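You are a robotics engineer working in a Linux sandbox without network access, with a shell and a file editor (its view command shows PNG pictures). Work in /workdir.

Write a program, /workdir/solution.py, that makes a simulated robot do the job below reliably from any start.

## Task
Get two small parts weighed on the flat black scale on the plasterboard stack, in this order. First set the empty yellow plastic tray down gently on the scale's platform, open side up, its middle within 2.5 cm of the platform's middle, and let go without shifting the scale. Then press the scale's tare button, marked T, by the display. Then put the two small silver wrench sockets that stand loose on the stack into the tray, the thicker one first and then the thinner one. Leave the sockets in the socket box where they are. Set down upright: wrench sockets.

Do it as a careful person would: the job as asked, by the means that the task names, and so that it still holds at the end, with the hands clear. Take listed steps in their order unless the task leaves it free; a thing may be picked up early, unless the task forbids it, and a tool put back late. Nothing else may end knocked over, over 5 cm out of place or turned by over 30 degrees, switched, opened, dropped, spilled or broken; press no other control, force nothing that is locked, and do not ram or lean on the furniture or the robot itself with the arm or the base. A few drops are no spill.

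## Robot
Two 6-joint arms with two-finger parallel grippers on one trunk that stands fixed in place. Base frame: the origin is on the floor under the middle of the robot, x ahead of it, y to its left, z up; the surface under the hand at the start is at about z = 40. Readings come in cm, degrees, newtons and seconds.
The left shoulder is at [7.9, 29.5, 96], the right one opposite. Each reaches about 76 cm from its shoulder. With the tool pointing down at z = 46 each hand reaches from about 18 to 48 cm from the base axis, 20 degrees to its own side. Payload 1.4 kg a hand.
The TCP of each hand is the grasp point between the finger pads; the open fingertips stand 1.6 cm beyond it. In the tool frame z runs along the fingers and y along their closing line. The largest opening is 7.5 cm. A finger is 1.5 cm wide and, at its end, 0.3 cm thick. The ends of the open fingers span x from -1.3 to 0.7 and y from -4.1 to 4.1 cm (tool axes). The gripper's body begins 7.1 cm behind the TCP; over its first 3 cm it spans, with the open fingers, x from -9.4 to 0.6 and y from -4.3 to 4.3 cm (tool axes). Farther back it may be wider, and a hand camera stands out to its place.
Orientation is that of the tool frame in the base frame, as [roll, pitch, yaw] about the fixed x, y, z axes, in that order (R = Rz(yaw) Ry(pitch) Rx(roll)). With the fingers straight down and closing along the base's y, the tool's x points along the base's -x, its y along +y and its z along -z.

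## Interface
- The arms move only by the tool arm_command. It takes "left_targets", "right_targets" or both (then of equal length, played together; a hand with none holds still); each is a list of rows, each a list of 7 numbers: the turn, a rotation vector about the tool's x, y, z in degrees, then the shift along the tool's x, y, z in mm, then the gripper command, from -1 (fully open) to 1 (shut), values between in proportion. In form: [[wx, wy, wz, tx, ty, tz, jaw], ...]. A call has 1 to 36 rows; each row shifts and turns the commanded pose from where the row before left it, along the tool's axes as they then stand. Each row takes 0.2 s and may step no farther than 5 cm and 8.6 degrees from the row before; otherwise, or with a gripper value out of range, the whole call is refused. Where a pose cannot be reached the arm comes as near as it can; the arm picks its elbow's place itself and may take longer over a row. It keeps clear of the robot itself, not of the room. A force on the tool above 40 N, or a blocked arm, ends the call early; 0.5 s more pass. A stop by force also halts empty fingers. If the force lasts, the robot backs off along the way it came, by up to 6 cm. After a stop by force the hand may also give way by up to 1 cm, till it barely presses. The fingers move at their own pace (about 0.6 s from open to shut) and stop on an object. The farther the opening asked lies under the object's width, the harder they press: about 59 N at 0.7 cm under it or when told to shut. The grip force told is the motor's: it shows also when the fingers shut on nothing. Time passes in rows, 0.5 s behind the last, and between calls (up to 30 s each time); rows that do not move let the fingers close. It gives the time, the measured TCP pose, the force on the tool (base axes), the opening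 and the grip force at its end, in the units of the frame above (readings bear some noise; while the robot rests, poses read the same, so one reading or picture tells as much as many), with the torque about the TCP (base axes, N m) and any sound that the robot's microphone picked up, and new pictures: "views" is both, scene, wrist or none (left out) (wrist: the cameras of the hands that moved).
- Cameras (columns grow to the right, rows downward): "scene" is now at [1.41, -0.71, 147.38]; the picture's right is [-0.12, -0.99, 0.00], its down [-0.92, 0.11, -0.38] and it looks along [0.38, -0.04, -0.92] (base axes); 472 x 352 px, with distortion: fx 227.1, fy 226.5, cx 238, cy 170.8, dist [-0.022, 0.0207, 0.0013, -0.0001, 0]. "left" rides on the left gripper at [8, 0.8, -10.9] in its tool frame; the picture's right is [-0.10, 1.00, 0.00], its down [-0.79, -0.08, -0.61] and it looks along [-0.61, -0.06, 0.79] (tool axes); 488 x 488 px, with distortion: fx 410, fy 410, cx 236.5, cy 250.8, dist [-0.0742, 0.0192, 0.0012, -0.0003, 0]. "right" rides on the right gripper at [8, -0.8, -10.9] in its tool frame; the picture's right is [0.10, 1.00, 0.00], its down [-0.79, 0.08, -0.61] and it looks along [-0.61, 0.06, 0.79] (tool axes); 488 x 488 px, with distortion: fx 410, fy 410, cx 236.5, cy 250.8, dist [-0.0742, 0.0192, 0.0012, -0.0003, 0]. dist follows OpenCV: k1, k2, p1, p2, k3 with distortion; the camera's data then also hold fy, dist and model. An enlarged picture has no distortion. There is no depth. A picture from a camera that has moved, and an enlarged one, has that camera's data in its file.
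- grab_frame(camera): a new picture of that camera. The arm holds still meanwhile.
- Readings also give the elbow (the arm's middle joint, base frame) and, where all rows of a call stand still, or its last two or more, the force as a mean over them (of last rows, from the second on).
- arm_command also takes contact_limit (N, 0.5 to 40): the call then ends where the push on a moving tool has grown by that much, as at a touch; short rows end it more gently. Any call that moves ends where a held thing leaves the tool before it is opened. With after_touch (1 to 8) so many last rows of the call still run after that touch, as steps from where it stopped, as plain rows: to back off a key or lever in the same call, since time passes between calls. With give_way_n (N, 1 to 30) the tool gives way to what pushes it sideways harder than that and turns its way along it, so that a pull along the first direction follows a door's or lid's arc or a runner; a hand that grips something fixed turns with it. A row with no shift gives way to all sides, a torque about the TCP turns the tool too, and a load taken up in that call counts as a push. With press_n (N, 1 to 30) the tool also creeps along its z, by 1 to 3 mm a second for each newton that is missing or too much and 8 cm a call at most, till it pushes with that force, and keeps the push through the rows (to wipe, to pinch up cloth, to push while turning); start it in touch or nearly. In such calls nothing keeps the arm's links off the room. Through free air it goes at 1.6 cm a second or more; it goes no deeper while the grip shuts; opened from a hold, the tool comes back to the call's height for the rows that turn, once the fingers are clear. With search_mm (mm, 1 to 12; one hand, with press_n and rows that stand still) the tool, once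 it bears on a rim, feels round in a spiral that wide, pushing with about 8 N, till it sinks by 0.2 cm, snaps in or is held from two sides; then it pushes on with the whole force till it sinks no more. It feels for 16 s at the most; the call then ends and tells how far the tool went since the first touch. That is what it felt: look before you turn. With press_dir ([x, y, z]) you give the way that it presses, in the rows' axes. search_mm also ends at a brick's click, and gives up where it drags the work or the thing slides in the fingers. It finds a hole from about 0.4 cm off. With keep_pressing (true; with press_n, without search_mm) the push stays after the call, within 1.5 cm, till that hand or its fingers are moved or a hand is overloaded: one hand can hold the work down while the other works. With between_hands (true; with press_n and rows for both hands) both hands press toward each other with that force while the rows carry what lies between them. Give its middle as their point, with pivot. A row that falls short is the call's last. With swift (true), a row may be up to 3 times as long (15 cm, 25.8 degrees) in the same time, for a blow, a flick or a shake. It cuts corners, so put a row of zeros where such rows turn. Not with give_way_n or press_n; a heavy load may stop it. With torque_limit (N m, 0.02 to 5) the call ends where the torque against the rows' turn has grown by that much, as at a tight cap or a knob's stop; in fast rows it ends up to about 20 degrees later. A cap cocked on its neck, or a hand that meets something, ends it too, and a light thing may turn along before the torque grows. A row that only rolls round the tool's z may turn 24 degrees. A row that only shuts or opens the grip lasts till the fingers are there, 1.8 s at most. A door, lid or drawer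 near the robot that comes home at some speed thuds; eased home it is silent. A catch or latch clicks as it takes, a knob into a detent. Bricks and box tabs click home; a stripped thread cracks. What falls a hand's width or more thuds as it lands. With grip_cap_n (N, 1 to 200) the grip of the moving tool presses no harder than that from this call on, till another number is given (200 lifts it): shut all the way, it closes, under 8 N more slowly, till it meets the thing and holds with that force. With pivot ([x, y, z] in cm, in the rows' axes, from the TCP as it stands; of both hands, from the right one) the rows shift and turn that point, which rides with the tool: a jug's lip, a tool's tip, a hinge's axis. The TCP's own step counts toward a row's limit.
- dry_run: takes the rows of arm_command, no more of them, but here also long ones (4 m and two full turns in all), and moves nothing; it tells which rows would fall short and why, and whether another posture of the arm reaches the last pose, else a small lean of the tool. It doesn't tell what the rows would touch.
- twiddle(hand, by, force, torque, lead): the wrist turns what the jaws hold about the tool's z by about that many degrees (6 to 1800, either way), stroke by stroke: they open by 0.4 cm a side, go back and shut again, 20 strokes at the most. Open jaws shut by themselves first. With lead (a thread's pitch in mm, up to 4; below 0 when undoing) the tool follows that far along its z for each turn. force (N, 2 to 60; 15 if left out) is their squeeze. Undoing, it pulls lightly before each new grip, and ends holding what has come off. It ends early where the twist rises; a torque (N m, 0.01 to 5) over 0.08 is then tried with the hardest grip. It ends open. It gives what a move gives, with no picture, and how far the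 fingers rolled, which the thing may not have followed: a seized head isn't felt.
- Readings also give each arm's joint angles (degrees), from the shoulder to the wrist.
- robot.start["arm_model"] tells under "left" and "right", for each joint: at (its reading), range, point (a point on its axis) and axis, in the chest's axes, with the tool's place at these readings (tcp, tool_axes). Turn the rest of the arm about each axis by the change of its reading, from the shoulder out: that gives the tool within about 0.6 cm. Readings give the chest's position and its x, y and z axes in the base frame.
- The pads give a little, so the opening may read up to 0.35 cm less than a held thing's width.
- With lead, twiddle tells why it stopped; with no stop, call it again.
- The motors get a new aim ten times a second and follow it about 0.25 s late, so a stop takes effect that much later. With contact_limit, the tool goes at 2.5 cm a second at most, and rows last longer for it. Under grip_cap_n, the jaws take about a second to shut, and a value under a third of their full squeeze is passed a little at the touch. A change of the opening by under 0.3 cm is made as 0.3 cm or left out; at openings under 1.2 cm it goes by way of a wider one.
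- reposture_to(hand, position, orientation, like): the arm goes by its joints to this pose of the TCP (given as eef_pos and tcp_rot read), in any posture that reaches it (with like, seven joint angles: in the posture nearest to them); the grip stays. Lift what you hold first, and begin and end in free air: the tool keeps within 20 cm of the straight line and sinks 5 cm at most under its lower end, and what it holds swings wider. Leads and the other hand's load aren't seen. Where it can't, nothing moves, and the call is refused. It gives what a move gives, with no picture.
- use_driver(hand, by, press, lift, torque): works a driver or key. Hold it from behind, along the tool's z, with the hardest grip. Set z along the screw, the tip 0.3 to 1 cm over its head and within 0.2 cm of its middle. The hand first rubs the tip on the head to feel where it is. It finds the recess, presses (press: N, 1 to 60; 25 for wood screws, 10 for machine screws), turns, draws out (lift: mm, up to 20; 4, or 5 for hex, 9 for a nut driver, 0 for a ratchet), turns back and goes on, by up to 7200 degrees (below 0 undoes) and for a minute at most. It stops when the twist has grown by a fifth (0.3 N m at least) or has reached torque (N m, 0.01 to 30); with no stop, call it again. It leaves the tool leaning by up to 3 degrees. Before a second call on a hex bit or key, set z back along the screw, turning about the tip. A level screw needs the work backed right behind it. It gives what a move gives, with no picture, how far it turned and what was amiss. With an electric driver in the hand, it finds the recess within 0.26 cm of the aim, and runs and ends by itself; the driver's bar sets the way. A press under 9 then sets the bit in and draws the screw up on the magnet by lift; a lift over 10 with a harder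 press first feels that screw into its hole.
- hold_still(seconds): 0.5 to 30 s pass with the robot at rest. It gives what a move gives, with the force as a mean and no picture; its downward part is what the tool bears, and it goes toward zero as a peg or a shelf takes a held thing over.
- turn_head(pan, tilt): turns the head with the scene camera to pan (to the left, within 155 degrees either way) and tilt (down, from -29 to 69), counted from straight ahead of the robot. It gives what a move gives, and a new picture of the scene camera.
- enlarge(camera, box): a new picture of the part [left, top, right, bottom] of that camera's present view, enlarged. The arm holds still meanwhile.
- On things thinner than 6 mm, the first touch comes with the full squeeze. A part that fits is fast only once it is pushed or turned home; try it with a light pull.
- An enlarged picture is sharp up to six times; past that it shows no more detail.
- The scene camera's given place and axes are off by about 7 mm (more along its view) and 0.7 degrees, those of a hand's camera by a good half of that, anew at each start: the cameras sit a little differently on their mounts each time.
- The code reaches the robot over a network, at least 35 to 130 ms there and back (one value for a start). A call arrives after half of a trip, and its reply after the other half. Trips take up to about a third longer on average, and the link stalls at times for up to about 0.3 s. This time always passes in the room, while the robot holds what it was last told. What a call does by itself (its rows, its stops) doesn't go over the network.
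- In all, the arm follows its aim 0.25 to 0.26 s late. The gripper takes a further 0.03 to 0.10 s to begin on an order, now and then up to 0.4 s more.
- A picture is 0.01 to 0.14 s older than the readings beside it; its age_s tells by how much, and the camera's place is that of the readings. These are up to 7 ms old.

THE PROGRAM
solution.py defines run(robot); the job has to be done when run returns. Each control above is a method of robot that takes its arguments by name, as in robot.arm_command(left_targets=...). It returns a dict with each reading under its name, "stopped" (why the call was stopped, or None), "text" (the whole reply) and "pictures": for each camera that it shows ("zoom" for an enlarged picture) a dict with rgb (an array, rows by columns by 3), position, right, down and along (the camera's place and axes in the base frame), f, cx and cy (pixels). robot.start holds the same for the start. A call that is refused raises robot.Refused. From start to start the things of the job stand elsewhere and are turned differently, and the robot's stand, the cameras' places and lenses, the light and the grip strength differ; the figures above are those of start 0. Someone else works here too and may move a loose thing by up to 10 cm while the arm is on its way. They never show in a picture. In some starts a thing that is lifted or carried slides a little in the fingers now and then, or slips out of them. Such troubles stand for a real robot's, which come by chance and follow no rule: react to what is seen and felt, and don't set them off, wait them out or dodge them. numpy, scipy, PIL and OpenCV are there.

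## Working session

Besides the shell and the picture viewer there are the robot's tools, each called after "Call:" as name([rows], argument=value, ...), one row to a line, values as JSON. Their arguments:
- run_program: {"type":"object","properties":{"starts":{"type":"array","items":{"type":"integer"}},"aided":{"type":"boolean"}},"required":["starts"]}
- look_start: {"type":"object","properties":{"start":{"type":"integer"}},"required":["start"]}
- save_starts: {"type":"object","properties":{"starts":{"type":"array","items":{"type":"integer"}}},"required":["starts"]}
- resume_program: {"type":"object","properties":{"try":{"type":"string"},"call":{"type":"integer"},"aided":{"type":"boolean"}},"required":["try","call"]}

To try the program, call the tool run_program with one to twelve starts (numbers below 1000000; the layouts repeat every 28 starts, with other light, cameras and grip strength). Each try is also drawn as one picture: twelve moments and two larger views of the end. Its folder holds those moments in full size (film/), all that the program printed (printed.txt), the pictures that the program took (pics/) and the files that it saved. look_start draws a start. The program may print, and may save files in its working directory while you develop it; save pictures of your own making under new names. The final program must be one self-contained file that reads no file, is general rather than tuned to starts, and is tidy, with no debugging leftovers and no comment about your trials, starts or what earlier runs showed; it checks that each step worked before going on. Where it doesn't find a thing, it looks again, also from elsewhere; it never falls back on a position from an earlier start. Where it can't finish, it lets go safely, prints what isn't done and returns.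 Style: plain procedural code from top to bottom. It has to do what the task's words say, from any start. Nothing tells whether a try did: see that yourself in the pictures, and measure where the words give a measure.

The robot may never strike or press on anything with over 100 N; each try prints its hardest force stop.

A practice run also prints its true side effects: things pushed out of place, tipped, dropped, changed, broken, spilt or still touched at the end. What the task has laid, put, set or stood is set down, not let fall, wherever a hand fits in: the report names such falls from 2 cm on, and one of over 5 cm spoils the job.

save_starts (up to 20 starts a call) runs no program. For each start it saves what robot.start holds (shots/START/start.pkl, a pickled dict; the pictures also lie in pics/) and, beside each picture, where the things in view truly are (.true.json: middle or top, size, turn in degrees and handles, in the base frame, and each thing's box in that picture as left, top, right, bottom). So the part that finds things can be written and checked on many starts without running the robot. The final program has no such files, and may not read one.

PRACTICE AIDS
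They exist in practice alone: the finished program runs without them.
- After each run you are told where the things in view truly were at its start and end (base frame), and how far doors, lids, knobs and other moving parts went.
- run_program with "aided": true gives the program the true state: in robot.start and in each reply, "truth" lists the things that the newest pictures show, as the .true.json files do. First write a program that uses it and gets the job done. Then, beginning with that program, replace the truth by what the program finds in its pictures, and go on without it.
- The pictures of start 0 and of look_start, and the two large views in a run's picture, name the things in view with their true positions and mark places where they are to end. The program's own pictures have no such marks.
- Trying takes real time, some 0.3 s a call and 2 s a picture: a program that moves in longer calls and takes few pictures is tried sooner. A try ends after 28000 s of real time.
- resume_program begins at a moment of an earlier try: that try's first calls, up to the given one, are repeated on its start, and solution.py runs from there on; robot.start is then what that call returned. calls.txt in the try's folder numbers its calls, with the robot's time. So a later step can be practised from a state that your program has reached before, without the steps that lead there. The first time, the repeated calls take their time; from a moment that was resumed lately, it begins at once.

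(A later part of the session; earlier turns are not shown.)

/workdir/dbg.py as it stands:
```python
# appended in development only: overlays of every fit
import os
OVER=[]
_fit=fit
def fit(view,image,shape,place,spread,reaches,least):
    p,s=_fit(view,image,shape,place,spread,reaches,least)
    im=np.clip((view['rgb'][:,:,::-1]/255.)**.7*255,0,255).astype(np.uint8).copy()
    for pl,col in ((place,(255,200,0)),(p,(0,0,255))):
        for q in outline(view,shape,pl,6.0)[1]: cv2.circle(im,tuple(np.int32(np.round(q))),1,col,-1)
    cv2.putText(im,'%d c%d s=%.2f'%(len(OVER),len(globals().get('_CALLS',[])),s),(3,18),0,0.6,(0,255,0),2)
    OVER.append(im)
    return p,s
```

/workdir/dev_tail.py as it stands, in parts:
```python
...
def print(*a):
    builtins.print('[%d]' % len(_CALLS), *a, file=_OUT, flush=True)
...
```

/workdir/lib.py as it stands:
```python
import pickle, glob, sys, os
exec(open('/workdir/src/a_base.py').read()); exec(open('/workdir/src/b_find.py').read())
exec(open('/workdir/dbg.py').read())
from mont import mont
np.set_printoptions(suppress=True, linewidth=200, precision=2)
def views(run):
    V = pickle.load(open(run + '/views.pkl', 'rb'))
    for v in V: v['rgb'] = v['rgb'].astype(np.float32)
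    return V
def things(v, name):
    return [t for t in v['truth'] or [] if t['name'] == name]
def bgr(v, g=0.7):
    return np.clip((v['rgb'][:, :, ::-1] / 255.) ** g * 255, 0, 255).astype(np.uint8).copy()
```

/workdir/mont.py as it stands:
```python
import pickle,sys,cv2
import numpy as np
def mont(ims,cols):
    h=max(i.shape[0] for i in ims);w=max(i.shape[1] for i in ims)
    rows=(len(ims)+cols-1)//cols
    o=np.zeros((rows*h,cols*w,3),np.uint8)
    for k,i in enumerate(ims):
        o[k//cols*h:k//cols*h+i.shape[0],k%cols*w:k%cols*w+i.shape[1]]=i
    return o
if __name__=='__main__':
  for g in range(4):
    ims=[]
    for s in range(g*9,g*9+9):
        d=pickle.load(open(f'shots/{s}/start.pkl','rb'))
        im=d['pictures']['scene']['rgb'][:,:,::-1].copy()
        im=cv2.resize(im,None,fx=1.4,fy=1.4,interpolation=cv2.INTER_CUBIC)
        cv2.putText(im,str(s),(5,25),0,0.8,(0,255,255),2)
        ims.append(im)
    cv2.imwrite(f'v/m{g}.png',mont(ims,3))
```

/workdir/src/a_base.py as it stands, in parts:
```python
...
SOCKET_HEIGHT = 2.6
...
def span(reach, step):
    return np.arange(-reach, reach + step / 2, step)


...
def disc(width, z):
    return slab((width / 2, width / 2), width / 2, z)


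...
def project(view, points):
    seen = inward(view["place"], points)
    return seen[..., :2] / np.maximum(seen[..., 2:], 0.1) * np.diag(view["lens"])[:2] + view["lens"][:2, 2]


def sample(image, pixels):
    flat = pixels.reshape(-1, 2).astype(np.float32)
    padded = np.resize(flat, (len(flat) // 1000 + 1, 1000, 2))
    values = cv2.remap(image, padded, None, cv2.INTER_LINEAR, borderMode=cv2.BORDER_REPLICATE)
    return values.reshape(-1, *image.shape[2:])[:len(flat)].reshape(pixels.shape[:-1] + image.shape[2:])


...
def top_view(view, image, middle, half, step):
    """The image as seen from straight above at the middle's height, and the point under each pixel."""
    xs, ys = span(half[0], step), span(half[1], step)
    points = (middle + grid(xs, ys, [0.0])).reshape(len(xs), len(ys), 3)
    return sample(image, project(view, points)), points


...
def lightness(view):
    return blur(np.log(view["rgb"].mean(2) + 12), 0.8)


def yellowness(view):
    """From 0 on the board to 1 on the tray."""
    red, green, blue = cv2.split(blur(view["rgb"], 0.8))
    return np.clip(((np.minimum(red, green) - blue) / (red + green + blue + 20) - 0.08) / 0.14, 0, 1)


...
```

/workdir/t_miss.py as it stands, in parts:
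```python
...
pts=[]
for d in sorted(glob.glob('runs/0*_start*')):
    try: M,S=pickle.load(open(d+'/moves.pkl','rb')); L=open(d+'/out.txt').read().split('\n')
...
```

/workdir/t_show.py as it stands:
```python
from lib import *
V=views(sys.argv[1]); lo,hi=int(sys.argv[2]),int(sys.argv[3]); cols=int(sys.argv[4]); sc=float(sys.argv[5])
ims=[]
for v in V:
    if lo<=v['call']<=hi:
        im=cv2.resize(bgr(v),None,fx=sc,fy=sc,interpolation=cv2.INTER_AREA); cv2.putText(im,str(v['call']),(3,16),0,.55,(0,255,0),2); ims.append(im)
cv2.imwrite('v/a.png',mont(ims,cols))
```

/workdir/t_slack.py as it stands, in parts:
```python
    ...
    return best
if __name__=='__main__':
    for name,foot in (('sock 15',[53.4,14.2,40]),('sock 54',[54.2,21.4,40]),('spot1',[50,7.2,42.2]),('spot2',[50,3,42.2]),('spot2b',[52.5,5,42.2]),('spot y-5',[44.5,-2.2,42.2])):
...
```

```bash
cd /workdir && ls -la dev_last.py runs/027_start80 runs/02[1-5]_* -d; cat runs/027_start80/printed.txt | head -40 | cut -c1-250; tail -30 runs/027_start80/out.txt 2>/dev/null | cut -c1-200; ls runs/027_start80
```

```text
-rw-r--r-- 1 agent agent 50050 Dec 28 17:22 dev_last.py
drwxr-xr-x 4 agent agent  4096 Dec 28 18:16 runs/021_start46
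drwxr-xr-x 4 agent agent  4096 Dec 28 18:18 runs/022_start46
drwxr-xr-x 5 agent agent  4096 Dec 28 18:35 runs/023_start15
drwxr-xr-x 5 agent agent  4096 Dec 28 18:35 runs/023_start20
drwxr-xr-x 5 agent agent  4096 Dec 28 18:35 runs/023_start46
drwxr-xr-x 5 agent agent  4096 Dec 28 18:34 runs/023_start53
drwxr-xr-x 5 agent agent  4096 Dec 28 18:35 runs/023_start55
drwxr-xr-x 5 agent agent  4096 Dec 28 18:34 runs/023_start66
drwxr-xr-x 4 agent agent  4096 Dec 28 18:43 runs/024_start15
drwxr-xr-x 4 agent agent  4096 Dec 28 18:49 runs/025_start15
drwxr-xr-x 4 agent agent  4096 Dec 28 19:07 runs/027_start80
rows 66.8 [50.32, -9.07, 45.41] [107.4, 44.9, 6.0] [-4.4, -2.2, 3.9]
     [np.float64(51.99), np.float64(51.99), np.float64(51.99), np.float64(51.99), np.float64(51.99), np.float64(51.99), np.float64(51.99), np.float64(51.99), np.float64(51.99), np.float64(51.99), np.float64(51.99), np.float64(51.99)]
rows 68.6 [50.56, -8.87, 45.17] [109.2, 41.2, 8.1] [-1.3, -0.6, 1.1]
     [np.float64(51.79), np.float64(51.8), np.float64(51.8), np.float64(51.8), np.float64(51.8), np.float64(51.8), np.float64(51.8), np.float64(51.8), np.float64(51.8), np.float64(51.8), np.float64(51.79), np.float64(51.79)]
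rows 70.4 [51.21, -8.57, 44.84] [112.2, 35.4, 10.2] [7.4, 5.0, -9.6]
     [np.float64(51.25), np.float64(51.17), np.float64(51.16), np.float64(51.15), np.float64(51.15), np.float64(51.15), np.float64(51.15), np.float64(51.15), np.float64(51.15), np.float64(51.15), np.float64(51.15), np.float64(51.15)]
rows 72.1 [50.98, -8.84, 44.28] [114.9, 30.6, 13.4] [6.1, 3.0, -5.6]
     [np.float64(50.94), np.float64(50.92), np.float64(50.91), np.float64(50.89), np.float64(50.83), np.float64(50.78), np.float64(50.78), np.float64(50.78), np.float64(50.78), np.float64(50.78), np.float64(50.78), np.float64(50.78)]
rows 73.9 [50.51, -9.08, 43.56] [117.1, 27.4, 15.1] [6.9, 3.3, -8.8]
     [np.float64(50.38), np.float64(50.33), np.float64(50.27), np.float64(50.24), np.float64(50.24), np.float64(50.24), np.float64(50.24), np.float64(50.24), np.float64(50.24), np.float64(50.24), np.float64(50.24), np.float64(50.24)]
held 75.8 [50.61, -9.04, 43.51] [117.1, 27.8, 14.2] [5.8, 3.7, -9.3]
held 76.8 [50.61, -9.04, 43.51] [117.1, 27.8, 14.2] [6.3, 3.5, -8.6]
held 77.9 [50.61, -9.04, 43.52] [117.1, 27.9, 14.2] [5.9, 2.5, -9.4]
held 78.9 [50.62, -9.04, 43.52] [117.1, 27.9, 14.2] [6.1, 3.9, -9.4]
held 80.0 [50.62, -9.04, 43.53] [117.1, 27.9, 14.2] [5.6, 3.3, -8.6]
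held 81.0 [50.62, -9.04, 43.53] [117.0, 27.9, 14.2] [5.6, 2.2, -9.4]
calls.txt
film
film.png
pics
printed.txt
solution.py
```

```bash
cd /workdir && for r in 024 025; do echo == $r; tail -40 runs/${r}_start15/solution.py | head -40; head -40 runs/${r}_start15/printed.txt | cut -c1-220; done
```

```text
== 024
import numpy as np, cv2
ROWS=[[0.015044287841998662, 0.09406822441466677, -0.014012621304328943, 1.3600057961494874, -0.0360739964504786, 1.5651164793726011, -0.013333333333333197], [-0.007286150729299267, 0.0015806135436765895, 0.000595850987680857, 0.44087500422449627, 0.00029497066253785425, 0.86385038226085, -0.013333333333333197], [-0.011576333216482595, 0.003307507734833442, 0.0009165276552248112, 0.7132130657544082, 0.00041347134810029186, 1.398269338025343, -0.013333333333333197], [-0.015378271531046697, 0.004828486496310728, 0.0012008443193702266, 0.954153270923096, 0.00023138041469999488, 1.8713295955321394, -0.013333333333333197], [-0.01852630793767379, 0.006075466844858, 0.001436558374867708, 1.1530674385211341, -0.0002872526436300145, 2.2623584245277644, -0.013333333333333197], [-0.02088178969250283, 0.006997886559541738, 0.0016131653531385008, 1.3012105398099445, -0.0010999720107932323, 2.554332865018485, -0.013333333333333197], [-0.02233971945839367, 0.0075628180580929434, 0.0017225441924723904, 1.3921003126247715, -0.0020854481502712192, 2.734638229115609, -0.013333333333333197], [-0.022832381830684912, 0.007759696871688204, 0.0017591076624771992, 1.4217765790428847, -0.003051446978931734, 2.7956457221716473, -0.013333333333333197], [-0.01946095579634412, 0.01762547874428587, 0.0011008144407048967, 1.3370281552540686, 0.018121546387726593, 2.8167182682151672, -0.013333333333333197], [-0.020538500757902884, 0.00819729102397674, 0.001538833186431192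, 1.2933314068799262, -0.002761505945036732, 2.561790118599347, -0.013333333333333197], [-0.018211140905056482, 0.007181502226214339, 0.0013674310793080674, 1.1459647522412395, -0.0037555701669761622, 2.266601321537274, -0.013333333333333197], [-0.14952906997321533, -0.6287211043680838, 0.08450800319201428, -1.1073454701053418, 0.37378953472086984, 1.8812211023877232, -0.013333333333333197], [-0.12405861203507913, -0.45276757736223733, 0.05310977049823521, -3.214728139716433, 0.3542015088952832, -1.0913902096641903, -0.013333333333333197], [-0.04664111668749856, -0.11601217698499695, 0.00945130931256981, 0.5599385468361312, -0.08806167266502696, 0.44849421721390836, -0.013333333333333197], [-0.015760402557909756, -0.03904164162557666, 0.0032047888518302934, 0.18936616132459352, -0.0301054551854479, 0.14933467998461702, -0.013333333333333197]]
def show(r,tag):
    print(tag,r['time'],r['left_eef_pos'],r['left_joint angles'],r['left_force'],r['left_moment'],[l[:170] for l in r['text'].split('\n') if not l.startswith(('left_','right_','time','chest','head','truth'))])
def run(robot):
    for i in range(0,15,2):
        show(robot.arm_command(left_targets=ROWS[i:i+2]),'rows %d'%i)
    show(robot.hold_still(seconds=1),'held')
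    r=robot.enlarge(camera='scene',box=[60,60,300,300])
    cv2.imwrite('head.png',r['pictures']['zoom']['rgb'][:,:,::-1])
rows 0 112.8 [53.21, 13.43, 45.16] [17.4, 107.9, 0.0, 45.8, 0.2, 81.4, -10.9] [-4.8, 1.4, 5.7] [-0.06, -0.04, -0.04] ["left joints allow a turn about the tool's z of: [110.0, -130.0]"]
rows 2 113.8 [53.17, 13.42, 44.87] [17.4, 108.7, 0.0, 44.8, 0.5, 81.4, -10.9] [-3.0, 0.8, 3.8] [-0.04, -0.01, -0.02] ["left joints allow a turn about the tool's z of: [110.0, -130.0]"]
rows 4 114.7 [53.08, 13.4, 44.22] [17.5, 110.6, 0.0, 42.1, 1.2, 81.4, -10.8] [-5.7, 2.0, 6.0] [-0.05, -0.06, -0.04] ["left joints allow a turn about the tool's z of: [110.0, -130.0]"]
rows 6 115.7 [53.14, 13.38, 43.63] [17.5, 112.9, 0.0, 38.6, 2.4, 81.4, -10.8] [-6.5, 2.7, 7.4] [-0.07, -0.05, 0.0] ["left joints allow a turn about the tool's z of: [110.0, -130.0]"]
rows 8 116.7 [55.4, 12.6, 45.32] [17.6, 112.5, 0.0, 35.0, 3.7, 81.4, -10.7] [-15.1, 5.5, 18.1] [-0.04, -0.06, -0.02] ["left joints allow a turn about the tool's z of: [110.0, -130.0]"]
rows 10 117.7 [57.85, 11.77, 47.56] [17.7, 111.5, 0.0, 31.9, 4.7, 81.8, -10.5] [-14.1, 4.8, 22.2] [0.02, 0.03, -0.04] ["left joints allow a turn about the tool's z of: [110.0, 0.0]"]
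rows 12 118.7 [59.18, 11.47, 49.34] [17.6, 109.8, 0.0, 31.2, 6.2, 81.8, -10.6] [-1.8, 1.4, 3.1] [0.0, -0.05, -0.02] ["left joints allow a turn about the tool's z of: [110.0, -130.0]", 'stops so far: 1, the hardest at 40 
rows 14 119.5 [59.0, 11.56, 49.12] [17.6, 110.0, 0.0, 31.2, 6.3, 81.7, -10.6] [-7.0, 2.5, 6.8] [0.01, 0.01, -0.03] ["left joints allow a turn about the tool's z of: [110.0, -130.0]", 'stops so far: 1, the hardest at 40 N
held 121.1 [59.01, 11.55, 49.13] [17.6, 110.0, 0.0, 31.2, 6.3, 81.7, -10.6] [-6.9, 3.0, 6.8] [0.04, 0.03, -0.01] ['stops so far: 1, the hardest at 40 N']
== 025
def calibrate_mount(bot, hand, views):
    """Find where a hand's camera truly sits from the open fingers, which stay put in its pictures."""
    lights = [lightness(view) for view in views]
    line = np.concatenate([np.linspace(a, b, 6, endpoint=False) for a, b in zip(FINGER, FINGER[1:])])
    view = dict(views[0], place=bot[hand]["mount"])
    shift, worst = np.zeros(3), 0.0
    for reach, step in ((1.2, 0.1), (0.12, 0.02)):
        shifts = shift + grid(*[span(reach, step)] * 3)
        scores = []
        for side in (1, -1):
            points = (line + [0, FULL_OPENING / 2, 0]) * [1, side, 1]
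            along = np.gradient(project(view, points), axis=0)
            across = 1.5 * side * along[:, ::-1] * [-1, 1] / np.linalg.norm(along, axis=1, keepdims=True)
            pixels = project(view, points - shifts[:, None])
            steps = [np.tanh((sample(light, pixels + across) - sample(light, pixels - across)) / 0.6) for light in lights]
            scores.append(np.max(np.mean(steps, axis=2), axis=0))
        best = np.argmax(scores[0] + scores[1] - 0.01 * (shifts ** 2).sum(1))
        shift, worst = shifts[best], min(scores[0][best], scores[1][best])
    return shift, worst

MODEL={'at': [25.94, 56.52, 0.0, 84.49, 38.15, 90.34, 25.81], 'range': [[-148.0, 173.0], [-88.0, 118.0], [0.0, 0.0], [2.0, 175.0], [-88.0, 88.0], [2.0, 178.0], [-118.0, 118.0]], 'point': [[6.0, 30.0, -4.09], [7.8, 29.12, 0.0], [7.8, 29.12, 0.0], [27.6, 19.49, 14.56], [45.66, 10.71, -0.7], [49.31, 8.94, -8.04], [45.81, 10.66, -11.63]], 'axis': [[0.0, 0.0, -1.0], [0.4374, 0.8993, 0.0], [0.0, 0.0, 0.0], [0.4374, 0.8993, 0.0], [0.4374, 0.8993, 0.0], [0.8992, -0.4374, 0.0146], [-0.0158, 0.0011, 0.9999]], 'slides': [False, False, False, False, False, False, False], 'tcp': [41.62, 10.66, -24.8], 'tool_axes': [[-0.9999, 0.0021, -0.0158], [0.0022, 1.0, -0.0011], [0.0158, -0.0011, -0.9999]]}
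LAST={'stopped': None, 'time': 111.7, 'left_eef_pos': [53.36, 13.37, 45.51], 'left_tcp_rot': [-176.8, 27.3, 150.5], 'left_force': [-7.7, 3.4, 6.6], 'left_moment': [-0.01, -0.05, -0.05], 'left_grip_width': 3.8, 'left_gripper_force': 0.0, 'left_joint angles': [17.4, 107.2, 0.0, 46.5, 0.2, 81.4, -10.9], 'left_elbow': [32.0, 21.81, 88.22], 'right_eef_pos': [29.24, -45.77, 71.79], 'right_tcp_rot': [-179.9, 1.3, 179.1], 'right_force': [0.3, 0.3, -1.4], 'right_moment': [0.04, -0.02, -0.05], 'right_grip_width': 2.3, 'right_gripper_force': 0.1, 'right_joint angles': [-30.1, 36.7, 0.0, 124.4, 17.7, 89.4, -29.2], 'right_elbow': [21.41, -38.91, 117.18], "left joints allow a turn about the tool's z of": [110.0, -130.0], 'chest position': [0.0, -0.01, 96.0], 'chest axes': [[1.0, 0.0, 0.0], [0.0, 1.0, 0.0], [0.0, 0.0, 1.0]], 'head pan, tilt': [-0.1, 66.0]}
def run(robot):
    bot={"robot":robot,"readings":LAST}
    model=MODEL; hand='left'
    arm = bot[hand] = {key: np.array(model[key], float)[JOINTS] for key in ("axis", "point", "at", "range")}
    arm["chest"]=np.array([0,0,96.]); arm["shoulder"] = arm["chest"] + arm["point"][0]
    arm["tool"] = np.array(model["tcp"], float), Rotation.from_matrix(np.transpose(model["tool_axes"])).as_matrix()
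    arm["low"], arm["high"] = arm["range"].T + np.outer([1, -1], [3, 0.2, 10, 3, 3, 3])
    arm["opening"], arm["error"] = 3.8, ORIGIN
    arm["command"]=read_angles(bot,hand)
    def to(a):
        move(bot,hand,forward(arm,np.array(a,float))[0],2.0)
        r=bot['readings']
        print(a[:4],[r['left_joint angles'][i] for i in (0,1,3,4)],r['left_eef_pos'],r['left_force'],r['stopped'] or '')
    to([17.5,100,50,-10,85,0])
    for y in (17.5,36,5):
        to([y,104,30,-22,85,0])
        for s in (110,113,116): to([y,s,30,-22,85,0])
        to([y,104,30,-22,85,0])
[17.5, 100, 50, -10] [17.8, 100.7, 50.0, -9.8] [59.71, 11.31, 51.28] [4.9, -1.3, -5.3] 
[17.5, 104, 30, -22] [17.5, 103.7, 30.1, -22.2] [72.5, 7.65, 64.15] [-11.9, 3.2, 7.6] 
[17.5, 110, 30, -22] [17.7, 109.8, 30.5, -22.1] [68.56, 8.48, 56.82] [-4.6, 1.5, 3.6] 
[17.5, 113, 30, -22] [17.5, 109.6, 30.1, -21.9] [68.94, 8.63, 57.26] [-17.6, 5.7, 19.0] 
[17.5, 116, 30, -22] [17.6, 111.9, 32.2, -22.8] [66.53, 9.31, 53.68] [-15.4, 4.0, 23.5] 
[17.5, 104, 30, -22] [17.5, 108.3, 32.7, -23.2] [68.82, 8.73, 57.39] [0.4, -0.6, -2.1] 
[36, 104, 30, -22] [36.2, 104.6, 29.2, -21.7] [61.62, -12.43, 63.67] [-8.1, 6.4, 6.7] 
[36, 110, 30, -22] [36.0, 109.2, 28.2, -20.9] [59.68, -10.79, 58.68] [-13.0, 8.5, 13.0] 
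[36, 113, 30, -22] [36.1, 110.8, 29.5, -21.6] [58.4, -9.97, 56.3] [-13.9, 9.2, 19.8] 
[36, 116, 30, -22] [35.9, 112.3, 31.1, -22.8] [57.2, -8.85, 53.96] [-5.5, 2.9, 13.6] 
[36, 104, 30, -22] [36.2, 107.7, 31.1, -22.2] [59.45, -10.89, 58.86] [-7.7, 5.7, 4.9] 
[5, 104, 30, -22] [4.9, 104.2, 32.4, -22.5] [74.48, 22.72, 62.01] [-6.1, 1.2, 3.8] 
[5, 110, 30, -22] [5.0, 106.9, 27.1, -22.5] [75.32, 22.54, 62.68] [-18.4, 1.2, 15.9] 
[5, 113, 30, -22] [5.0, 107.6, 27.6, -20.6] [74.25, 22.55, 60.84] [8.0, -0.4, -5.5] stopped in row 2 (left hand): the force on the tool passed its limit at 40 N (the readings are from after the stop); the commanded pose 
[5, 116, 30, -22] [4.9, 110.8, 31.8, -23.1] [70.59, 22.93, 55.12] [-21.0, 1.9, 22.9] 
[5, 104, 30, -22] [4.9, 107.2, 31.0, -22.1] [73.21, 22.73, 59.37] [-6.9, 0.7, 3.9] 
```

```bash
cd /workdir && python t_show.py runs/028_start130 99 114 4 0.8
```

```text
(no output)
```

View /workdir/v/a.png

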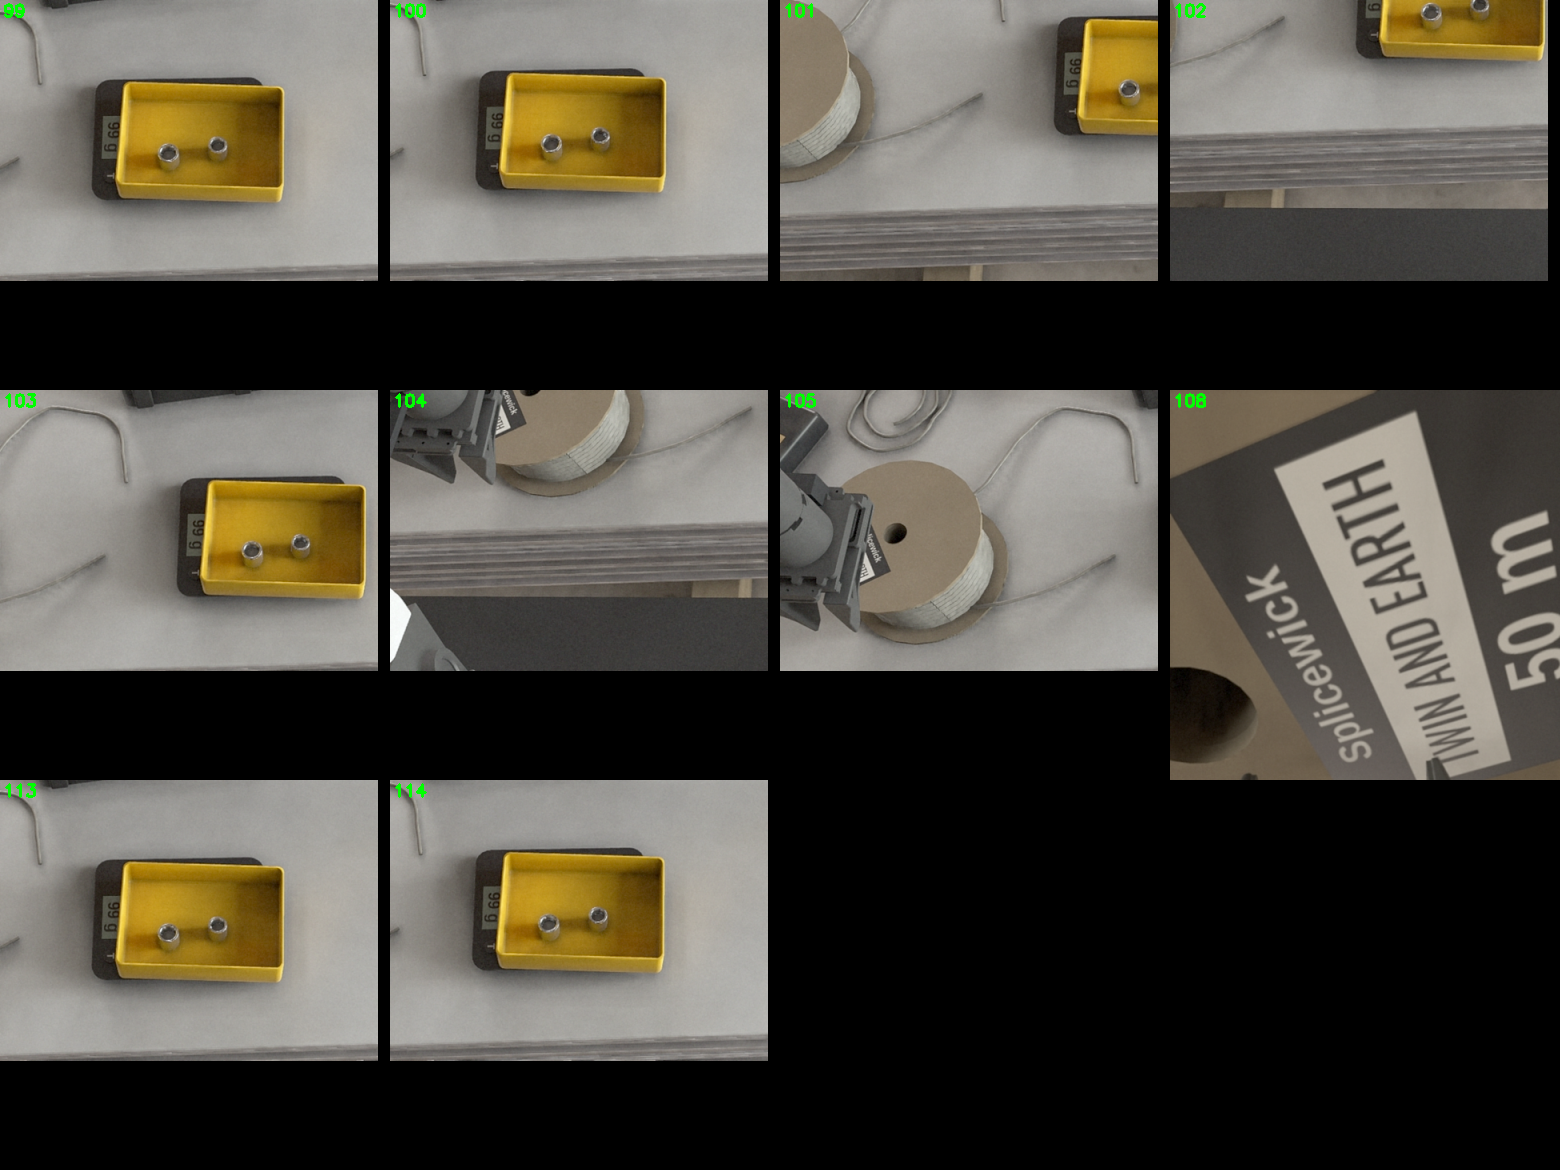

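```bash
cd /workdir && cat > t_holes.py <<'E'
from lib import *
import re
from multiprocessing import Pool
src=open('src/b_find.py').read()
def holes(view,middle,half,ground):
    step, bores = 0.08, np.arange(1.2, 2.4, 0.08)
    top, points = top_view(view, lightness(view), np.r_[middle[:2], ground + SOCKET_HEIGHT], half, step)
    slopes = np.array(np.gradient(top)) / step
    slopes /= np.linalg.norm(slopes, axis=0) + 0.8
    offsets = np.array(np.meshgrid(span(1.6, step), span(1.6, step), indexing="ij"))
    distance = np.linalg.norm(offsets, axis=0) + 1e-6
    rings = [np.exp(-((distance - bore / 2) / 0.06) ** 2) for bore in bores]
    scores = np.array([sum(cv2.filter2D(slope, -1, offset / distance * ring / ring.sum()) for slope, offset in zip(slopes, offsets)) for ring in rings])
    best, found = scores.max(0), []
    rgb=view['rgb']; warm=np.log((rgb[...,0]+12)/(rgb[...,2]+12)); w0=np.median(warm)
    for row, column in np.argwhere((best == cv2.dilate(best, np.ones((25, 25)))) & (best > 0.45)):
        bore = np.average(bores, weights=np.maximum(scores[:, row, column] - 0.7 * best[row, column], 0))
        p=points[row,column]; pixel = project(view, p)
        if ((pixel > 20) & (pixel < np.array(view["rgb"].shape[1::-1]) - 20)).all():
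            rim=np.median(sample(warm,project(view,p+disc(bore+0.4,0))))-w0
            out=np.median(sample(warm,project(view,p+disc(4.5,0))))-w0
            ye=sample(yellowness(view),project(view,p+np.r_[disc(0.8,0),disc(1.6,0),disc(2.0,0)])).mean()
            found.append([*p[:2],bore,best[row,column],rim,out,ye])
    return found
def job(d):
    try: V=views(d)
    except Exception: return []
    R=[]
    for v in V:
        if v['cam']=='scene' and v['half']==12:
            m=v['middle']; intray=m[2]>41
            for h in holes(v,m,(9,12) if intray else (16,22),m[2]+(0.4 if intray else 0)): R.append((d,v['call'],intray,m,h))
    return R
if __name__=='__main__':
    D=[d for d in sorted(glob.glob('runs/0*_start*')) if int(d[5:8])>=int(sys.argv[1]) and os.path.exists(d+'/views.pkl')]
    with Pool(8) as p: R=sum(p.map(job,D),[])
    pickle.dump(R,open('holes.pkl','wb'))
E
nproc; timeout 550 python t_holes.py 14; python - <<'E'
import pickle,numpy as np
np.set_printoptions(suppress=True,linewidth=200,precision=2)
R=pickle.load(open('/workdir/holes.pkl','rb'))
for intray in (True,False):
    S=[r for r in R if r[2]==intray]; H=np.array([r[4] for r in S]); print('intray',intray,len(S),len({r[0] for r in S}))
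    print(np.histogram(H[:,3],np.arange(0.45,0.9,0.025)))
    for r in S:
        h=r[4]
        if (intray and (h[3]<0.68 or not 1.45<h[2]<1.95)) or (not intray and 0.56<h[3]<0.70): print(r[0][5:],r[1],np.array(h),(np.array(h[:2])-r[3][:2]).round(1))
    G=H[H[:,3]>0.7]; print(np.percentile(G,[0,1,50,99,100],axis=0))
E
```

```text
2multiprocessing.pool.RemoteTraceback: 
"""
Traceback (most recent call last):
  File "/workdir/t_holes.py", line 30, in job
    if v['cam']=='scene' and v['half']==12:
                             ^^^^^^^^^^^^^
ValueError: The truth value of an array with more than one element is ambiguous. Use a.any() or a.all()
"""

The above exception was the direct cause of the following exception:

Traceback (most recent call last):
  File "/workdir/t_holes.py", line 36, in <module>
    with Pool(8) as p: R=sum(p.map(job,D),[])
                             ~~~~~^^^^^^^
ValueError: The truth value of an array with more than one element is ambiguous. Use a.any() or a.all()
Traceback (most recent call last):
  File "<stdin>", line 3, in <module>
FileNotFoundError: [Errno 2] No such file or directory: '/workdir/holes.pkl'
```

```bash
cd /workdir && sed -i "s/v\['half'\]==12/np.all(v['half']==12)/; s/Pool(8)/Pool(2)/" t_holes.py && cat > t_holes2.py <<'E'
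import pickle,numpy as np
np.set_printoptions(suppress=True,linewidth=200,precision=2)
R=pickle.load(open('/workdir/holes.pkl','rb'))
for intray in (True,False):
    S=[r for r in R if r[2]==intray]; H=np.array([r[4] for r in S]); print('intray',intray,len(S),len({r[0] for r in S}))
    print(np.histogram(H[:,3],np.arange(0.45,0.9,0.025)))
    for r in S:
        h=r[4]
        if (intray and h[3]>0.5 and (h[3]<0.68 or not 1.45<h[2]<1.95)) or (not intray and 0.58<h[3]<0.70): print(r[0][5:],r[1],np.array(h),(np.array(h[:2])-r[3][:2]).round(1))
    G=H[H[:,3]>0.7]; print(np.percentile(G,[0,1,50,99,100],axis=0))
E
OMP_NUM_THREADS=1 timeout 560 python t_holes.py 16; python t_holes2.py | head -120
```

```text
intray True 1461 54
(array([366, 215,  90,  75,  59,  60,  32,  46,  66,  55,  42,  71, 185,  96,   3,   0,   0]), array([0.45, 0.48, 0.5 , 0.53, 0.55, 0.58, 0.6 , 0.63, 0.65, 0.68, 0.7 , 0.73, 0.75, 0.78, 0.8 , 0.83, 0.85, 0.88]))
016_start16 56 [46.48 12.63  1.23  0.7   0.16  0.21  0.01] [-2.4 11.3]
016_start16 56 [48.24 12.55  1.33  0.65  0.13  0.26  0.03] [-0.6 11.2]
016_start16 57 [46.44 12.69  1.25  0.57  0.17  0.23  0.01] [  7.1 -11.8]
016_start16 82 [45.83 12.64  1.25  0.73  0.16  0.2   0.01] [-3.  11.3]
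016_start16 82 [47.59 12.88  1.22  0.56  0.16  0.18  0.02] [-1.2 11.5]
016_start16 82 [48.87 12.88  1.22  0.63  0.16  0.19  0.02] [ 0.  11.5]
016_start16 83 [45.89 12.62  1.23  0.61  0.17  0.27  0.01] [  6.5 -11.9]
016_start16 110 [45.83 12.63  1.25  0.71  0.16  0.2   0.  ] [-3.  11.3]
016_start16 110 [47.83 12.63  1.57  0.57  0.16  0.22  0.01] [-1.  11.3]
016_start17 56 [42.5  13.61  1.23  0.62  0.11  0.16  0.  ] [-2.2 11.2]
016_start17 56 [44.26 13.53  1.34  0.6   0.09  0.21  0.07] [-0.4 11.1]
016_start17 82 [41.85 13.62  1.23  0.62  0.12  0.16  0.  ] [-2.8 11.2]
016_start17 82 [44.25 13.54  2.24  0.55  0.13  0.2   0.06] [-0.4 11.1]
016_start17 83 [43.67 13.66  1.27  0.52  0.13  0.17  0.  ] [  8.4 -11.8]
016_start17 110 [41.87 13.62  1.23  0.62  0.12  0.18  0.  ] [-2.8 11.2]
016_start17 110 [44.27 13.54  2.21  0.59  0.13  0.18  0.06] [-0.4 11.1]
016_start19 62 [40.35 12.39  1.23  0.66  0.09  0.11  0.03] [-1.6 11.1]
016_start19 62 [42.11 12.31  1.33  0.6   0.08  0.14  0.07] [ 0.2 11. ]
016_start19 63 [40.34 12.79  1.31  0.51  0.14  0.18  0.  ] [  7.2 -11.6]
016_start19 88 [39.72 12.37  1.24  0.68  0.08  0.14  0.03] [-2.2 11.1]
016_start19 88 [42.12 12.37  2.25  0.57  0.09  0.17  0.04] [ 0.2 11.1]
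016_start19 114 [39.73 12.45  1.23  0.66  0.08  0.09  0.  ] [-2.2 11.2]
016_start19 114 [42.13 12.37  2.22  0.62  0.09  0.11  0.05] [ 0.2 11.1]
016_start20 65 [47.14 17.86  1.24  0.67  0.09  0.13  0.15] [-2.6 10.9]
016_start20 65 [48.9  17.78  1.32  0.68  0.1   0.16  0.17] [-0.8 10.8]
016_start20 66 [47.14 18.19  1.32  0.5   0.08  0.13  0.  ] [  7.1 -11.7]
016_start20 91 [46.51 17.78  1.26  0.68  0.1   0.15  0.16] [-3.2 10.8]
016_start20 91 [49.55 18.02  1.22  0.55  0.1   0.18  0.12] [-0.2 11. ]
016_start20 92 [46.54 18.23  1.26  0.52  0.09  0.14  0.  ] [  6.4 -11.7]
016_start20 117 [46.57 17.86  1.24  0.66  0.09  0.13  0.14] [-3.2 10.9]
016_start20 117 [48.57 17.78  1.58  0.59  0.09  0.12  0.18] [-1.2 10.8]
016_start20 117 [49.61 17.86  1.35  0.56  0.12  0.17  0.16] [-0.1 10.9]
016_start21 151 [44.95 19.07  1.32  0.55  0.06  0.09  0.  ] [  6.6 -11.6]
016_start21 151 [46.71 18.83  1.22  0.51  0.07  0.1   0.  ] [  8.4 -11.8]
016_start21 165 [44.89 19.07  1.31  0.54  0.06  0.08  0.  ] [  6.5 -11.6]
016_start21 185 [45.21 18.83  1.32  0.55  0.08  0.1   0.  ] [  6.8 -11.8]
016_start21 198 [44.97 19.06  1.32  0.55  0.06  0.08  0.  ] [  6.6 -11.6]
016_start21 198 [46.73 18.82  1.23  0.5   0.05  0.1   0.  ] [  8.4 -11.8]
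016_start21 218 [45.29 18.82  1.32  0.54  0.08  0.1   0.  ] [  6.9 -11.8]
016_start21 231 [44.97 18.99  1.3   0.55  0.06  0.09  0.  ] [  6.6 -11.7]
016_start21 251 [45.29 18.83  1.3   0.55  0.08  0.1   0.  ] [  6.9 -11.8]
016_start21 264 [44.96 19.07  1.3   0.56  0.06  0.07  0.  ] [  6.6 -11.6]
016_start21 284 [45.28 18.83  1.3   0.56  0.09  0.1   0.  ] [  6.9 -11.8]
016_start21 297 [44.87 18.99  1.29  0.56  0.07  0.09  0.  ] [  6.5 -11.7]
016_start21 317 [45.27 18.83  1.31  0.54  0.07  0.11  0.  ] [  6.9 -11.8]
016_start21 330 [44.96 18.99  1.31  0.55  0.06  0.09  0.  ] [  6.6 -11.7]
016_start21 350 [45.28 18.83  1.31  0.56  0.08  0.11  0.  ] [  6.9 -11.8]
016_start21 363 [44.88 19.08  1.26  0.57  0.07  0.08  0.  ] [  6.5 -11.6]
016_start21 383 [45.28 18.76  1.35  0.56  0.08  0.09  0.  ] [  6.9 -11.9]
016_start22 54 [45.72 13.12  1.23  0.58  0.07  0.12  0.  ] [-1.7 11.4]
016_start22 54 [47.48 13.04  1.31  0.51  0.08  0.14  0.  ] [ 0.  11.4]
016_start22 55 [45.64 13.54  1.26  0.53  0.11  0.13  0.  ] [  6.8 -11.7]
016_start22 82 [45.07 13.12  1.23  0.63  0.07  0.09  0.  ] [-2.4 11.4]
016_start22 83 [45.09 13.55  1.24  0.54  0.11  0.14  0.  ] [  6.3 -11.7]
016_start22 108 [45.1  13.15  1.25  0.51  0.07  0.09  0.  ] [-2.4 11.5]
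016_start23 56 [42.94 13.54  1.23  0.66  0.12  0.21  0.05] [-2.1 11.1]
016_start23 56 [44.78 13.46  1.35  0.62  0.13  0.18  0.09] [-0.3 11. ]
016_start23 57 [42.99 13.53  1.23  0.54  0.15  0.21  0.06] [  7.2 -11.9]
016_start23 82 [42.38 13.54  1.23  0.67  0.13  0.15  0.04] [-2.7 11.1]
016_start23 82 [45.42 13.78  1.22  0.57  0.12  0.13  0.01] [ 0.4 11.4]
016_start23 110 [39.5   4.11  1.26  0.51  1.38  1.41  0.84] [-5.6  1.7]
016_start23 110 [42.38 13.55  1.23  0.67  0.13  0.13  0.05] [-2.7 11.1]
016_start23 110 [44.78 13.55  2.22  0.6   0.13  0.13  0.06] [-0.3 11.1]
016_start24 57 [51.7  12.17  1.23  0.65  0.14  0.24  0.01] [-2.7 11.2]
016_start24 57 [53.46 12.09  1.32  0.63  0.15  0.33  0.03] [-0.9 11.1]
016_start24 58 [51.7  12.23  1.23  0.51  0.12  0.23  0.  ] [  6.9 -11.9]
016_start24 58 [53.62 12.31  1.37  0.53  0.13  0.35  0.  ] [  8.8 -11.8]
016_start24 83 [51.08 12.16  1.23  0.68  0.1   0.21  0.03] [-3.3 11.2]
016_start24 83 [54.04 12.4   1.22  0.6   0.16  0.26  0.  ] [-0.4 11.4]
016_start24 84 [52.81 12.31  1.23  0.51  0.16  0.18  0.01] [  8.  -11.8]
016_start24 109 [49.42  3.48  2.25  0.53  1.55  1.31  0.99] [-4.8  2.5]
016_start24 109 [51.1  12.2   1.23  0.67  0.15  0.22  0.  ] [-3.2 11.2]
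016_start24 109 [53.42 12.04  2.22  0.61  0.14  0.29  0.07] [-0.8 11. ]
018_start15 56 [47.48  8.95  1.25  0.65  0.1   0.17  0.01] [-2.3 11.4]
018_start15 56 [49.32  8.87  1.32  0.58  0.09  0.19  0.01] [-0.4 11.4]
018_start15 57 [47.46  8.9   1.34  0.52  0.08  0.16  0.  ] [  7.  -11.8]
018_start15 84 [46.86  8.9   1.24  0.6   0.09  0.13  0.  ] [-3.  11.4]
018_start15 85 [46.9   8.9   1.31  0.55  0.1   0.14  0.01] [  6.4 -11.8]
018_start15 114 [46.92  9.09  1.34  0.59  0.08  0.1   0.  ] [-2.8 11.8]
018_start15 114 [48.6   8.77  1.25  0.56  0.1   0.1   0.  ] [-1.1 11.5]
018_start15 114 [49.96  8.77  1.23  0.59  0.11  0.14  0.01] [ 0.3 11.5]
018_start21 54 [45.53 18.64  1.24  0.7   0.11  0.16  0.16] [-2.4 10.8]
018_start21 54 [47.37 18.64  1.3   0.7   0.13  0.19  0.17] [-0.5 10.8]
018_start21 55 [45.49 19.03  1.31  0.52  0.12  0.16  0.01] [  7.2 -11.6]
018_start21 82 [44.92 18.61  1.25  0.73  0.13  0.14  0.18] [-2.8 10.7]
018_start21 82 [46.76 18.69  1.26  0.55  0.12  0.16  0.17] [-0.9 10.8]
018_start21 82 [47.96 18.77  1.25  0.63  0.14  0.19  0.16] [ 0.3 10.9]
018_start21 83 [44.94 19.04  1.29  0.54  0.13  0.14  0.03] [  6.6 -11.6]
018_start21 112 [44.91 18.61  1.25  0.72  0.12  0.17  0.17] [-2.8 10.7]
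018_start21 112 [47.95 18.69  1.28  0.6   0.14  0.18  0.18] [ 0.3 10.8]
018_start25 67 [47.09 11.7   1.24  0.63  0.13  0.19  0.  ] [-2.1 11.2]
018_start25 67 [48.93 11.62  1.35  0.63  0.14  0.29  0.05] [-0.3 11.1]
018_start25 68 [48.91 11.74  1.25  0.54  0.13  0.25  0.  ] [  8.8 -11.8]
018_start25 95 [46.52 11.68  1.26  0.66  0.12  0.17  0.  ] [-2.5 11.4]
018_start25 125 [46.51 11.69  1.25  0.66  0.12  0.15  0.  ] [-2.5 11.4]
018_start26 56 [45.59 11.6   1.27  0.72  0.06  0.18  0.01] [-2.  11.4]
018_start26 56 [47.43 11.52  1.35  0.66  0.06  0.2   0.03] [-0.2 11.3]
018_start26 57 [45.64 11.46  1.27  0.56  0.05  0.12  0.02] [  7.2 -11.9]
018_start26 84 [45.03 11.51  1.26  0.72  0.06  0.13  0.01] [-2.6 11.3]
018_start26 84 [46.79 11.75  1.22  0.56  0.07  0.11  0.02] [-0.8 11.5]
018_start26 84 [48.07 11.75  1.21  0.56  0.07  0.15  0.02] [ 0.4 11.5]
018_start26 85 [45.   11.46  1.25  0.59  0.06  0.13  0.02] [  6.5 -11.9]
018_start26 112 [45.03 11.59  1.27  0.72  0.06  0.11  0.01] [-2.6 11.4]
018_start26 112 [47.03 11.51  1.55  0.57  0.08  0.15  0.02] [-0.6 11.3]
018_start26 112 [48.07 11.51  1.36  0.56  0.06  0.14  0.03] [ 0.4 11.3]
018_start27 58 [46.71 15.04  1.24  0.7   0.11  0.2   0.07] [-2.4 11. ]
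018_start27 58 [48.47 14.96  1.36  0.66  0.11  0.19  0.14] [-0.6 11. ]
018_start27 59 [46.72 15.    1.26  0.55  0.1   0.18  0.08] [  7.2 -11.9]
018_start27 86 [43.51 12.88  1.29  0.54  1.62  1.18  1.  ] [-5.6  8.9]
018_start27 86 [46.07 14.96  1.26  0.69  0.11  0.2   0.1 ] [-3. 11.]
018_start27 86 [49.11 15.28  1.22  0.57  0.11  0.16  0.04] [ 0.  11.3]
018_start27 87 [46.09 15.02  1.22  0.53  0.1   0.15  0.07] [  6.5 -11.9]
018_start27 114 [46.09 15.04  1.24  0.68  0.12  0.16  0.07] [-2.9 11. ]
018_start27 114 [47.85 14.64  1.22  0.6   0.18  0.15  0.23] [-1.2 10.6]
018_start40 58 [42.79 14.33  1.22  0.63  0.07  0.12  0.06] [-2.3 10.9]
018_start40 58 [44.55 14.25  1.32  0.6   0.09  0.18  0.13] [-0.5 10.8]
018_start40 59 [42.73 14.19  1.27  0.51  0.08  0.13  0.1 ] [  7.3 -11.9]
018_start40 88 [42.15 14.26  1.23  0.64  0.09  0.17  0.08] [-2.9 10.8]Traceback (most recent call last):
  File "/workdir/t_holes2.py", line 9, in <module>
    if (intray and h[3]>0.5 and (h[3]<0.68 or not 1.45<h[2]<1.95)) or (not intray and 0.58<h[3]<0.70): print(r[0][5:],r[1],np.array(h),(np.array(h[:2])-r[3][:2]).round(1))
                                                                                                       ~~~~~^^^^^^^^^^^^^^^^^^^^^^^^^^^^^^^^^^^^^^^^^^^^^^^^^^^^^^^^^^^^^^^
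BrokenPipeError: [Errno 32] Broken pipe
```

```bash
cd /workdir && sed -i "s/intray=m\[2\]>41/intray=m[2]>41 and sample(yellowness(v),project(v,m+disc(6,0))).mean()>0.5/; s/m\[2\]+(0.4 if intray else 0)/42.2 if intray else 40/" t_holes.py && cat > t_holes2.py <<'E'
import pickle,numpy as np
np.set_printoptions(suppress=True,linewidth=200,precision=2)
R=pickle.load(open('/workdir/holes.pkl','rb'))
S=[r for r in R if r[2] and abs(r[4][0]-r[3][0])<6 and abs(r[4][1]-r[3][1])<9]
H=np.array([r[4] for r in S]); print(np.histogram(H[:,3],np.arange(0.45,0.9,0.025))[0])
for r in S:
    h=r[4]
    if h[3]>0.5 and (h[3]<0.69 or not 1.45<h[2]<1.9): print(r[0][5:],r[1],np.array(h[2:]),(np.array(h[:2])-r[3][:2]).round(1))
print(np.percentile(H[H[:,3]>0.69][:,2:],[0,1,50,99,100],axis=0))
S=[r for r in R if not r[2] and r[4][1]>14 and 1.38<r[4][2]<2.3 and r[4][3]>0.58]
H=np.array([r[4] for r in S]); print(np.histogram(H[:,3],np.arange(0.45,0.9,0.025))[0])
for r in S:
    h=r[4]
    if h[3]<0.7: print(r[0][5:],r[1],np.array(h))
print(np.percentile(H[H[:,3]>0.7],[0,1,50,99,100],axis=0))
E
OMP_NUM_THREADS=1 timeout 560 python t_holes.py 16; python t_holes2.py | head -70
```

```text
[49 27 10  6  4  0  0  0  0  3 10 46 82 37  2  0  0]
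016_start23 110 [1.26 0.51 1.38 1.41 0.84] [-5.6  1.7]
016_start24 109 [2.25 0.53 1.55 1.31 0.99] [-4.8  2.5]
018_start27 86 [1.29 0.54 1.62 1.18 1.  ] [-5.6  8.9]
018_start41 93 [1.23 0.5  1.8  1.32 0.93] [-5.6  6.9]
018_start41 93 [1.25 0.51 1.72 1.23 1.  ] [-5.6  8.9]
018_start41 121 [1.26 0.51 1.56 1.17 1.  ] [-5.6  8.9]
018_start44 112 [1.73 0.51 1.85 1.17 0.99] [-5.5  8.4]
019_start48 90 [1.42 0.51 1.64 1.25 1.  ] [-5.5  8.6]
019_start48 118 [1.43 0.52 1.66 1.16 1.  ] [-5.5  8.6]
020_start54 112 [1.96 0.56 1.32 1.3  0.88] [-5.2  3. ]
023_start46 122 [2.21 0.52 1.56 1.42 0.95] [-4.8  3.4]
023_start55 96 [1.3  0.54 1.58 1.01 0.99] [-5.6  8.8]
023_start55 96 [1.36 0.53 1.58 1.38 0.89] [-5.5  7.2]
023_start55 125 [1.26 0.55 1.57 1.18 0.99] [-5.6  9. ]
023_start55 125 [1.36 0.52 1.56 1.38 0.9 ] [-5.5  7.2]
026_start43 128 [1.25 0.51 1.9  1.73 1.  ] [0.4 9. ]
028_start113 82 [1.3  0.56 1.52 1.23 1.  ] [-5.5  8.8]
028_start113 105 [1.33 0.55 1.57 1.17 1.  ] [-5.5  8.7]
028_start115 82 [1.39 0.53 1.44 0.94 1.  ] [-5.6  8.8]
028_start115 107 [1.34 0.55 1.45 0.88 1.  ] [-5.7  8.8]
028_start130 100 [1.34 0.69 0.13 1.73 0.1 ] [-0.9 -1.9]
028_start130 114 [1.7  0.68 0.18 1.87 0.01] [-1.9  4. ]
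[[1.46 0.7  0.08 1.37 0.  ]
 [1.5  0.7  0.1  1.4  0.  ]
 [1.73 0.76 0.19 1.71 0.02]
 [1.84 0.8  0.34 1.91 0.07]
 [1.86 0.81 0.38 1.96 0.1 ]]
[  0   0   0   0   0   2   2   9   6   1   7  54 141  78   0   0   0]
016_start21 89 [38.24 25.88  1.81  0.65  0.02  0.01  0.  ]
016_start21 91 [38.24 25.88  1.89  0.64 -0.02 -0.01  0.  ]
016_start21 91 [46.16 59.    2.02  0.64  0.24  0.25  0.01]
016_start21 117 [38.16 25.88  1.85  0.64 -0.    0.    0.  ]
016_start21 119 [38.24 25.88  1.86  0.64  0.   -0.01  0.  ]
016_start21 152 [45.92 58.76  1.38  0.63  0.25  0.26  0.  ]
016_start21 154 [46.48 58.68  1.65  0.62  0.24  0.25  0.  ]
016_start21 177 [45.84 14.68  1.86  0.7   0.09  0.12  0.  ]
016_start21 186 [46.64 59.56  1.83  0.64  0.25  0.26  0.01]
016_start21 219 [46.48 59.48  1.57  0.63  0.25  0.26  0.  ]
016_start21 252 [46.56 59.64  1.97  0.66  0.26  0.27  0.01]
016_start21 285 [46.48 59.56  1.77  0.66  0.27  0.27  0.  ]
016_start21 318 [46.48 59.56  1.66  0.64  0.26  0.26  0.02]
016_start21 351 [46.48 59.48  1.63  0.63  0.24  0.28  0.  ]
016_start21 384 [46.64 59.64  2.    0.67  0.26  0.27  0.  ]
018_start27 59 [49.56 15.32  1.38  0.66  0.1   0.22  0.11]
023_start20 75 [49.98 18.11  1.39  0.59  0.1   0.16  0.14]
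028_start130 54 [53.02 14.37  1.38  0.6   0.13  0.31  0.12]
028_start130 101 [52.65 14.32  1.66  0.6   0.14  0.18  0.23]
028_start130 105 [51.84 54.36  2.04  0.67  0.21  0.26  0.01]
[[28.01 14.02  1.45  0.71 -0.05 -0.04  0.  ]
 [28.13 14.1   1.5   0.72 -0.04 -0.04  0.  ]
 [39.86 21.36  1.59  0.77  0.02 -0.01  0.  ]
 [54.26 38.04  1.86  0.79  0.12  0.13  0.  ]
 [54.38 38.04  1.87  0.8   0.24  1.83  0.04]]
```

```bash
cd /workdir && python - <<'E'
import glob,re,numpy as np
rows=[]
for d in sorted(glob.glob('runs/0*_start*/out.txt')):
    if int(d[5:8])<18: continue
    L=open(d).read().split('\n')
    w=[float(l.split(' w ')[1].split()[0]) for l in L if 'grip_cap_n' in l and ' l ' in l[:20] and float(l.split(' w ')[1].split()[0])>1]
    i=[k for k,l in enumerate(L) if 'socket plan' in l]
    if not i: continue
    b=[float(l.split(']')[-1].split()[0]) for l in L[max(0,i[0]-4):i[0]] if 'hole' in l and ' 40. ]' in l]
    rows.append((d[5:-8],w,b))
W=np.array([r[1][:2] for r in rows if len(r[1])>=2]); print(len(W),W.min(0),W.max(0))
print(sorted((round(abs(r[2][0]-r[2][1]),2),r[0],r[2]) for r in rows if len(r[2])==2)[:6])
E
python t_show.py runs/016_start21 88 92 3 0.9
```

```text
44 [2.39 2.13] [2.48 2.21]
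[(0.06, '019_start52', [1.61, 1.67]), (0.09, '018_start26', [1.72, 1.81]), (0.09, '023_start46', [1.6, 1.69]), (0.11, '023_start55', [1.58, 1.69]), (0.13, '020_start52', [1.59, 1.72]), (0.13, '020_start54', [1.58, 1.71])]
```

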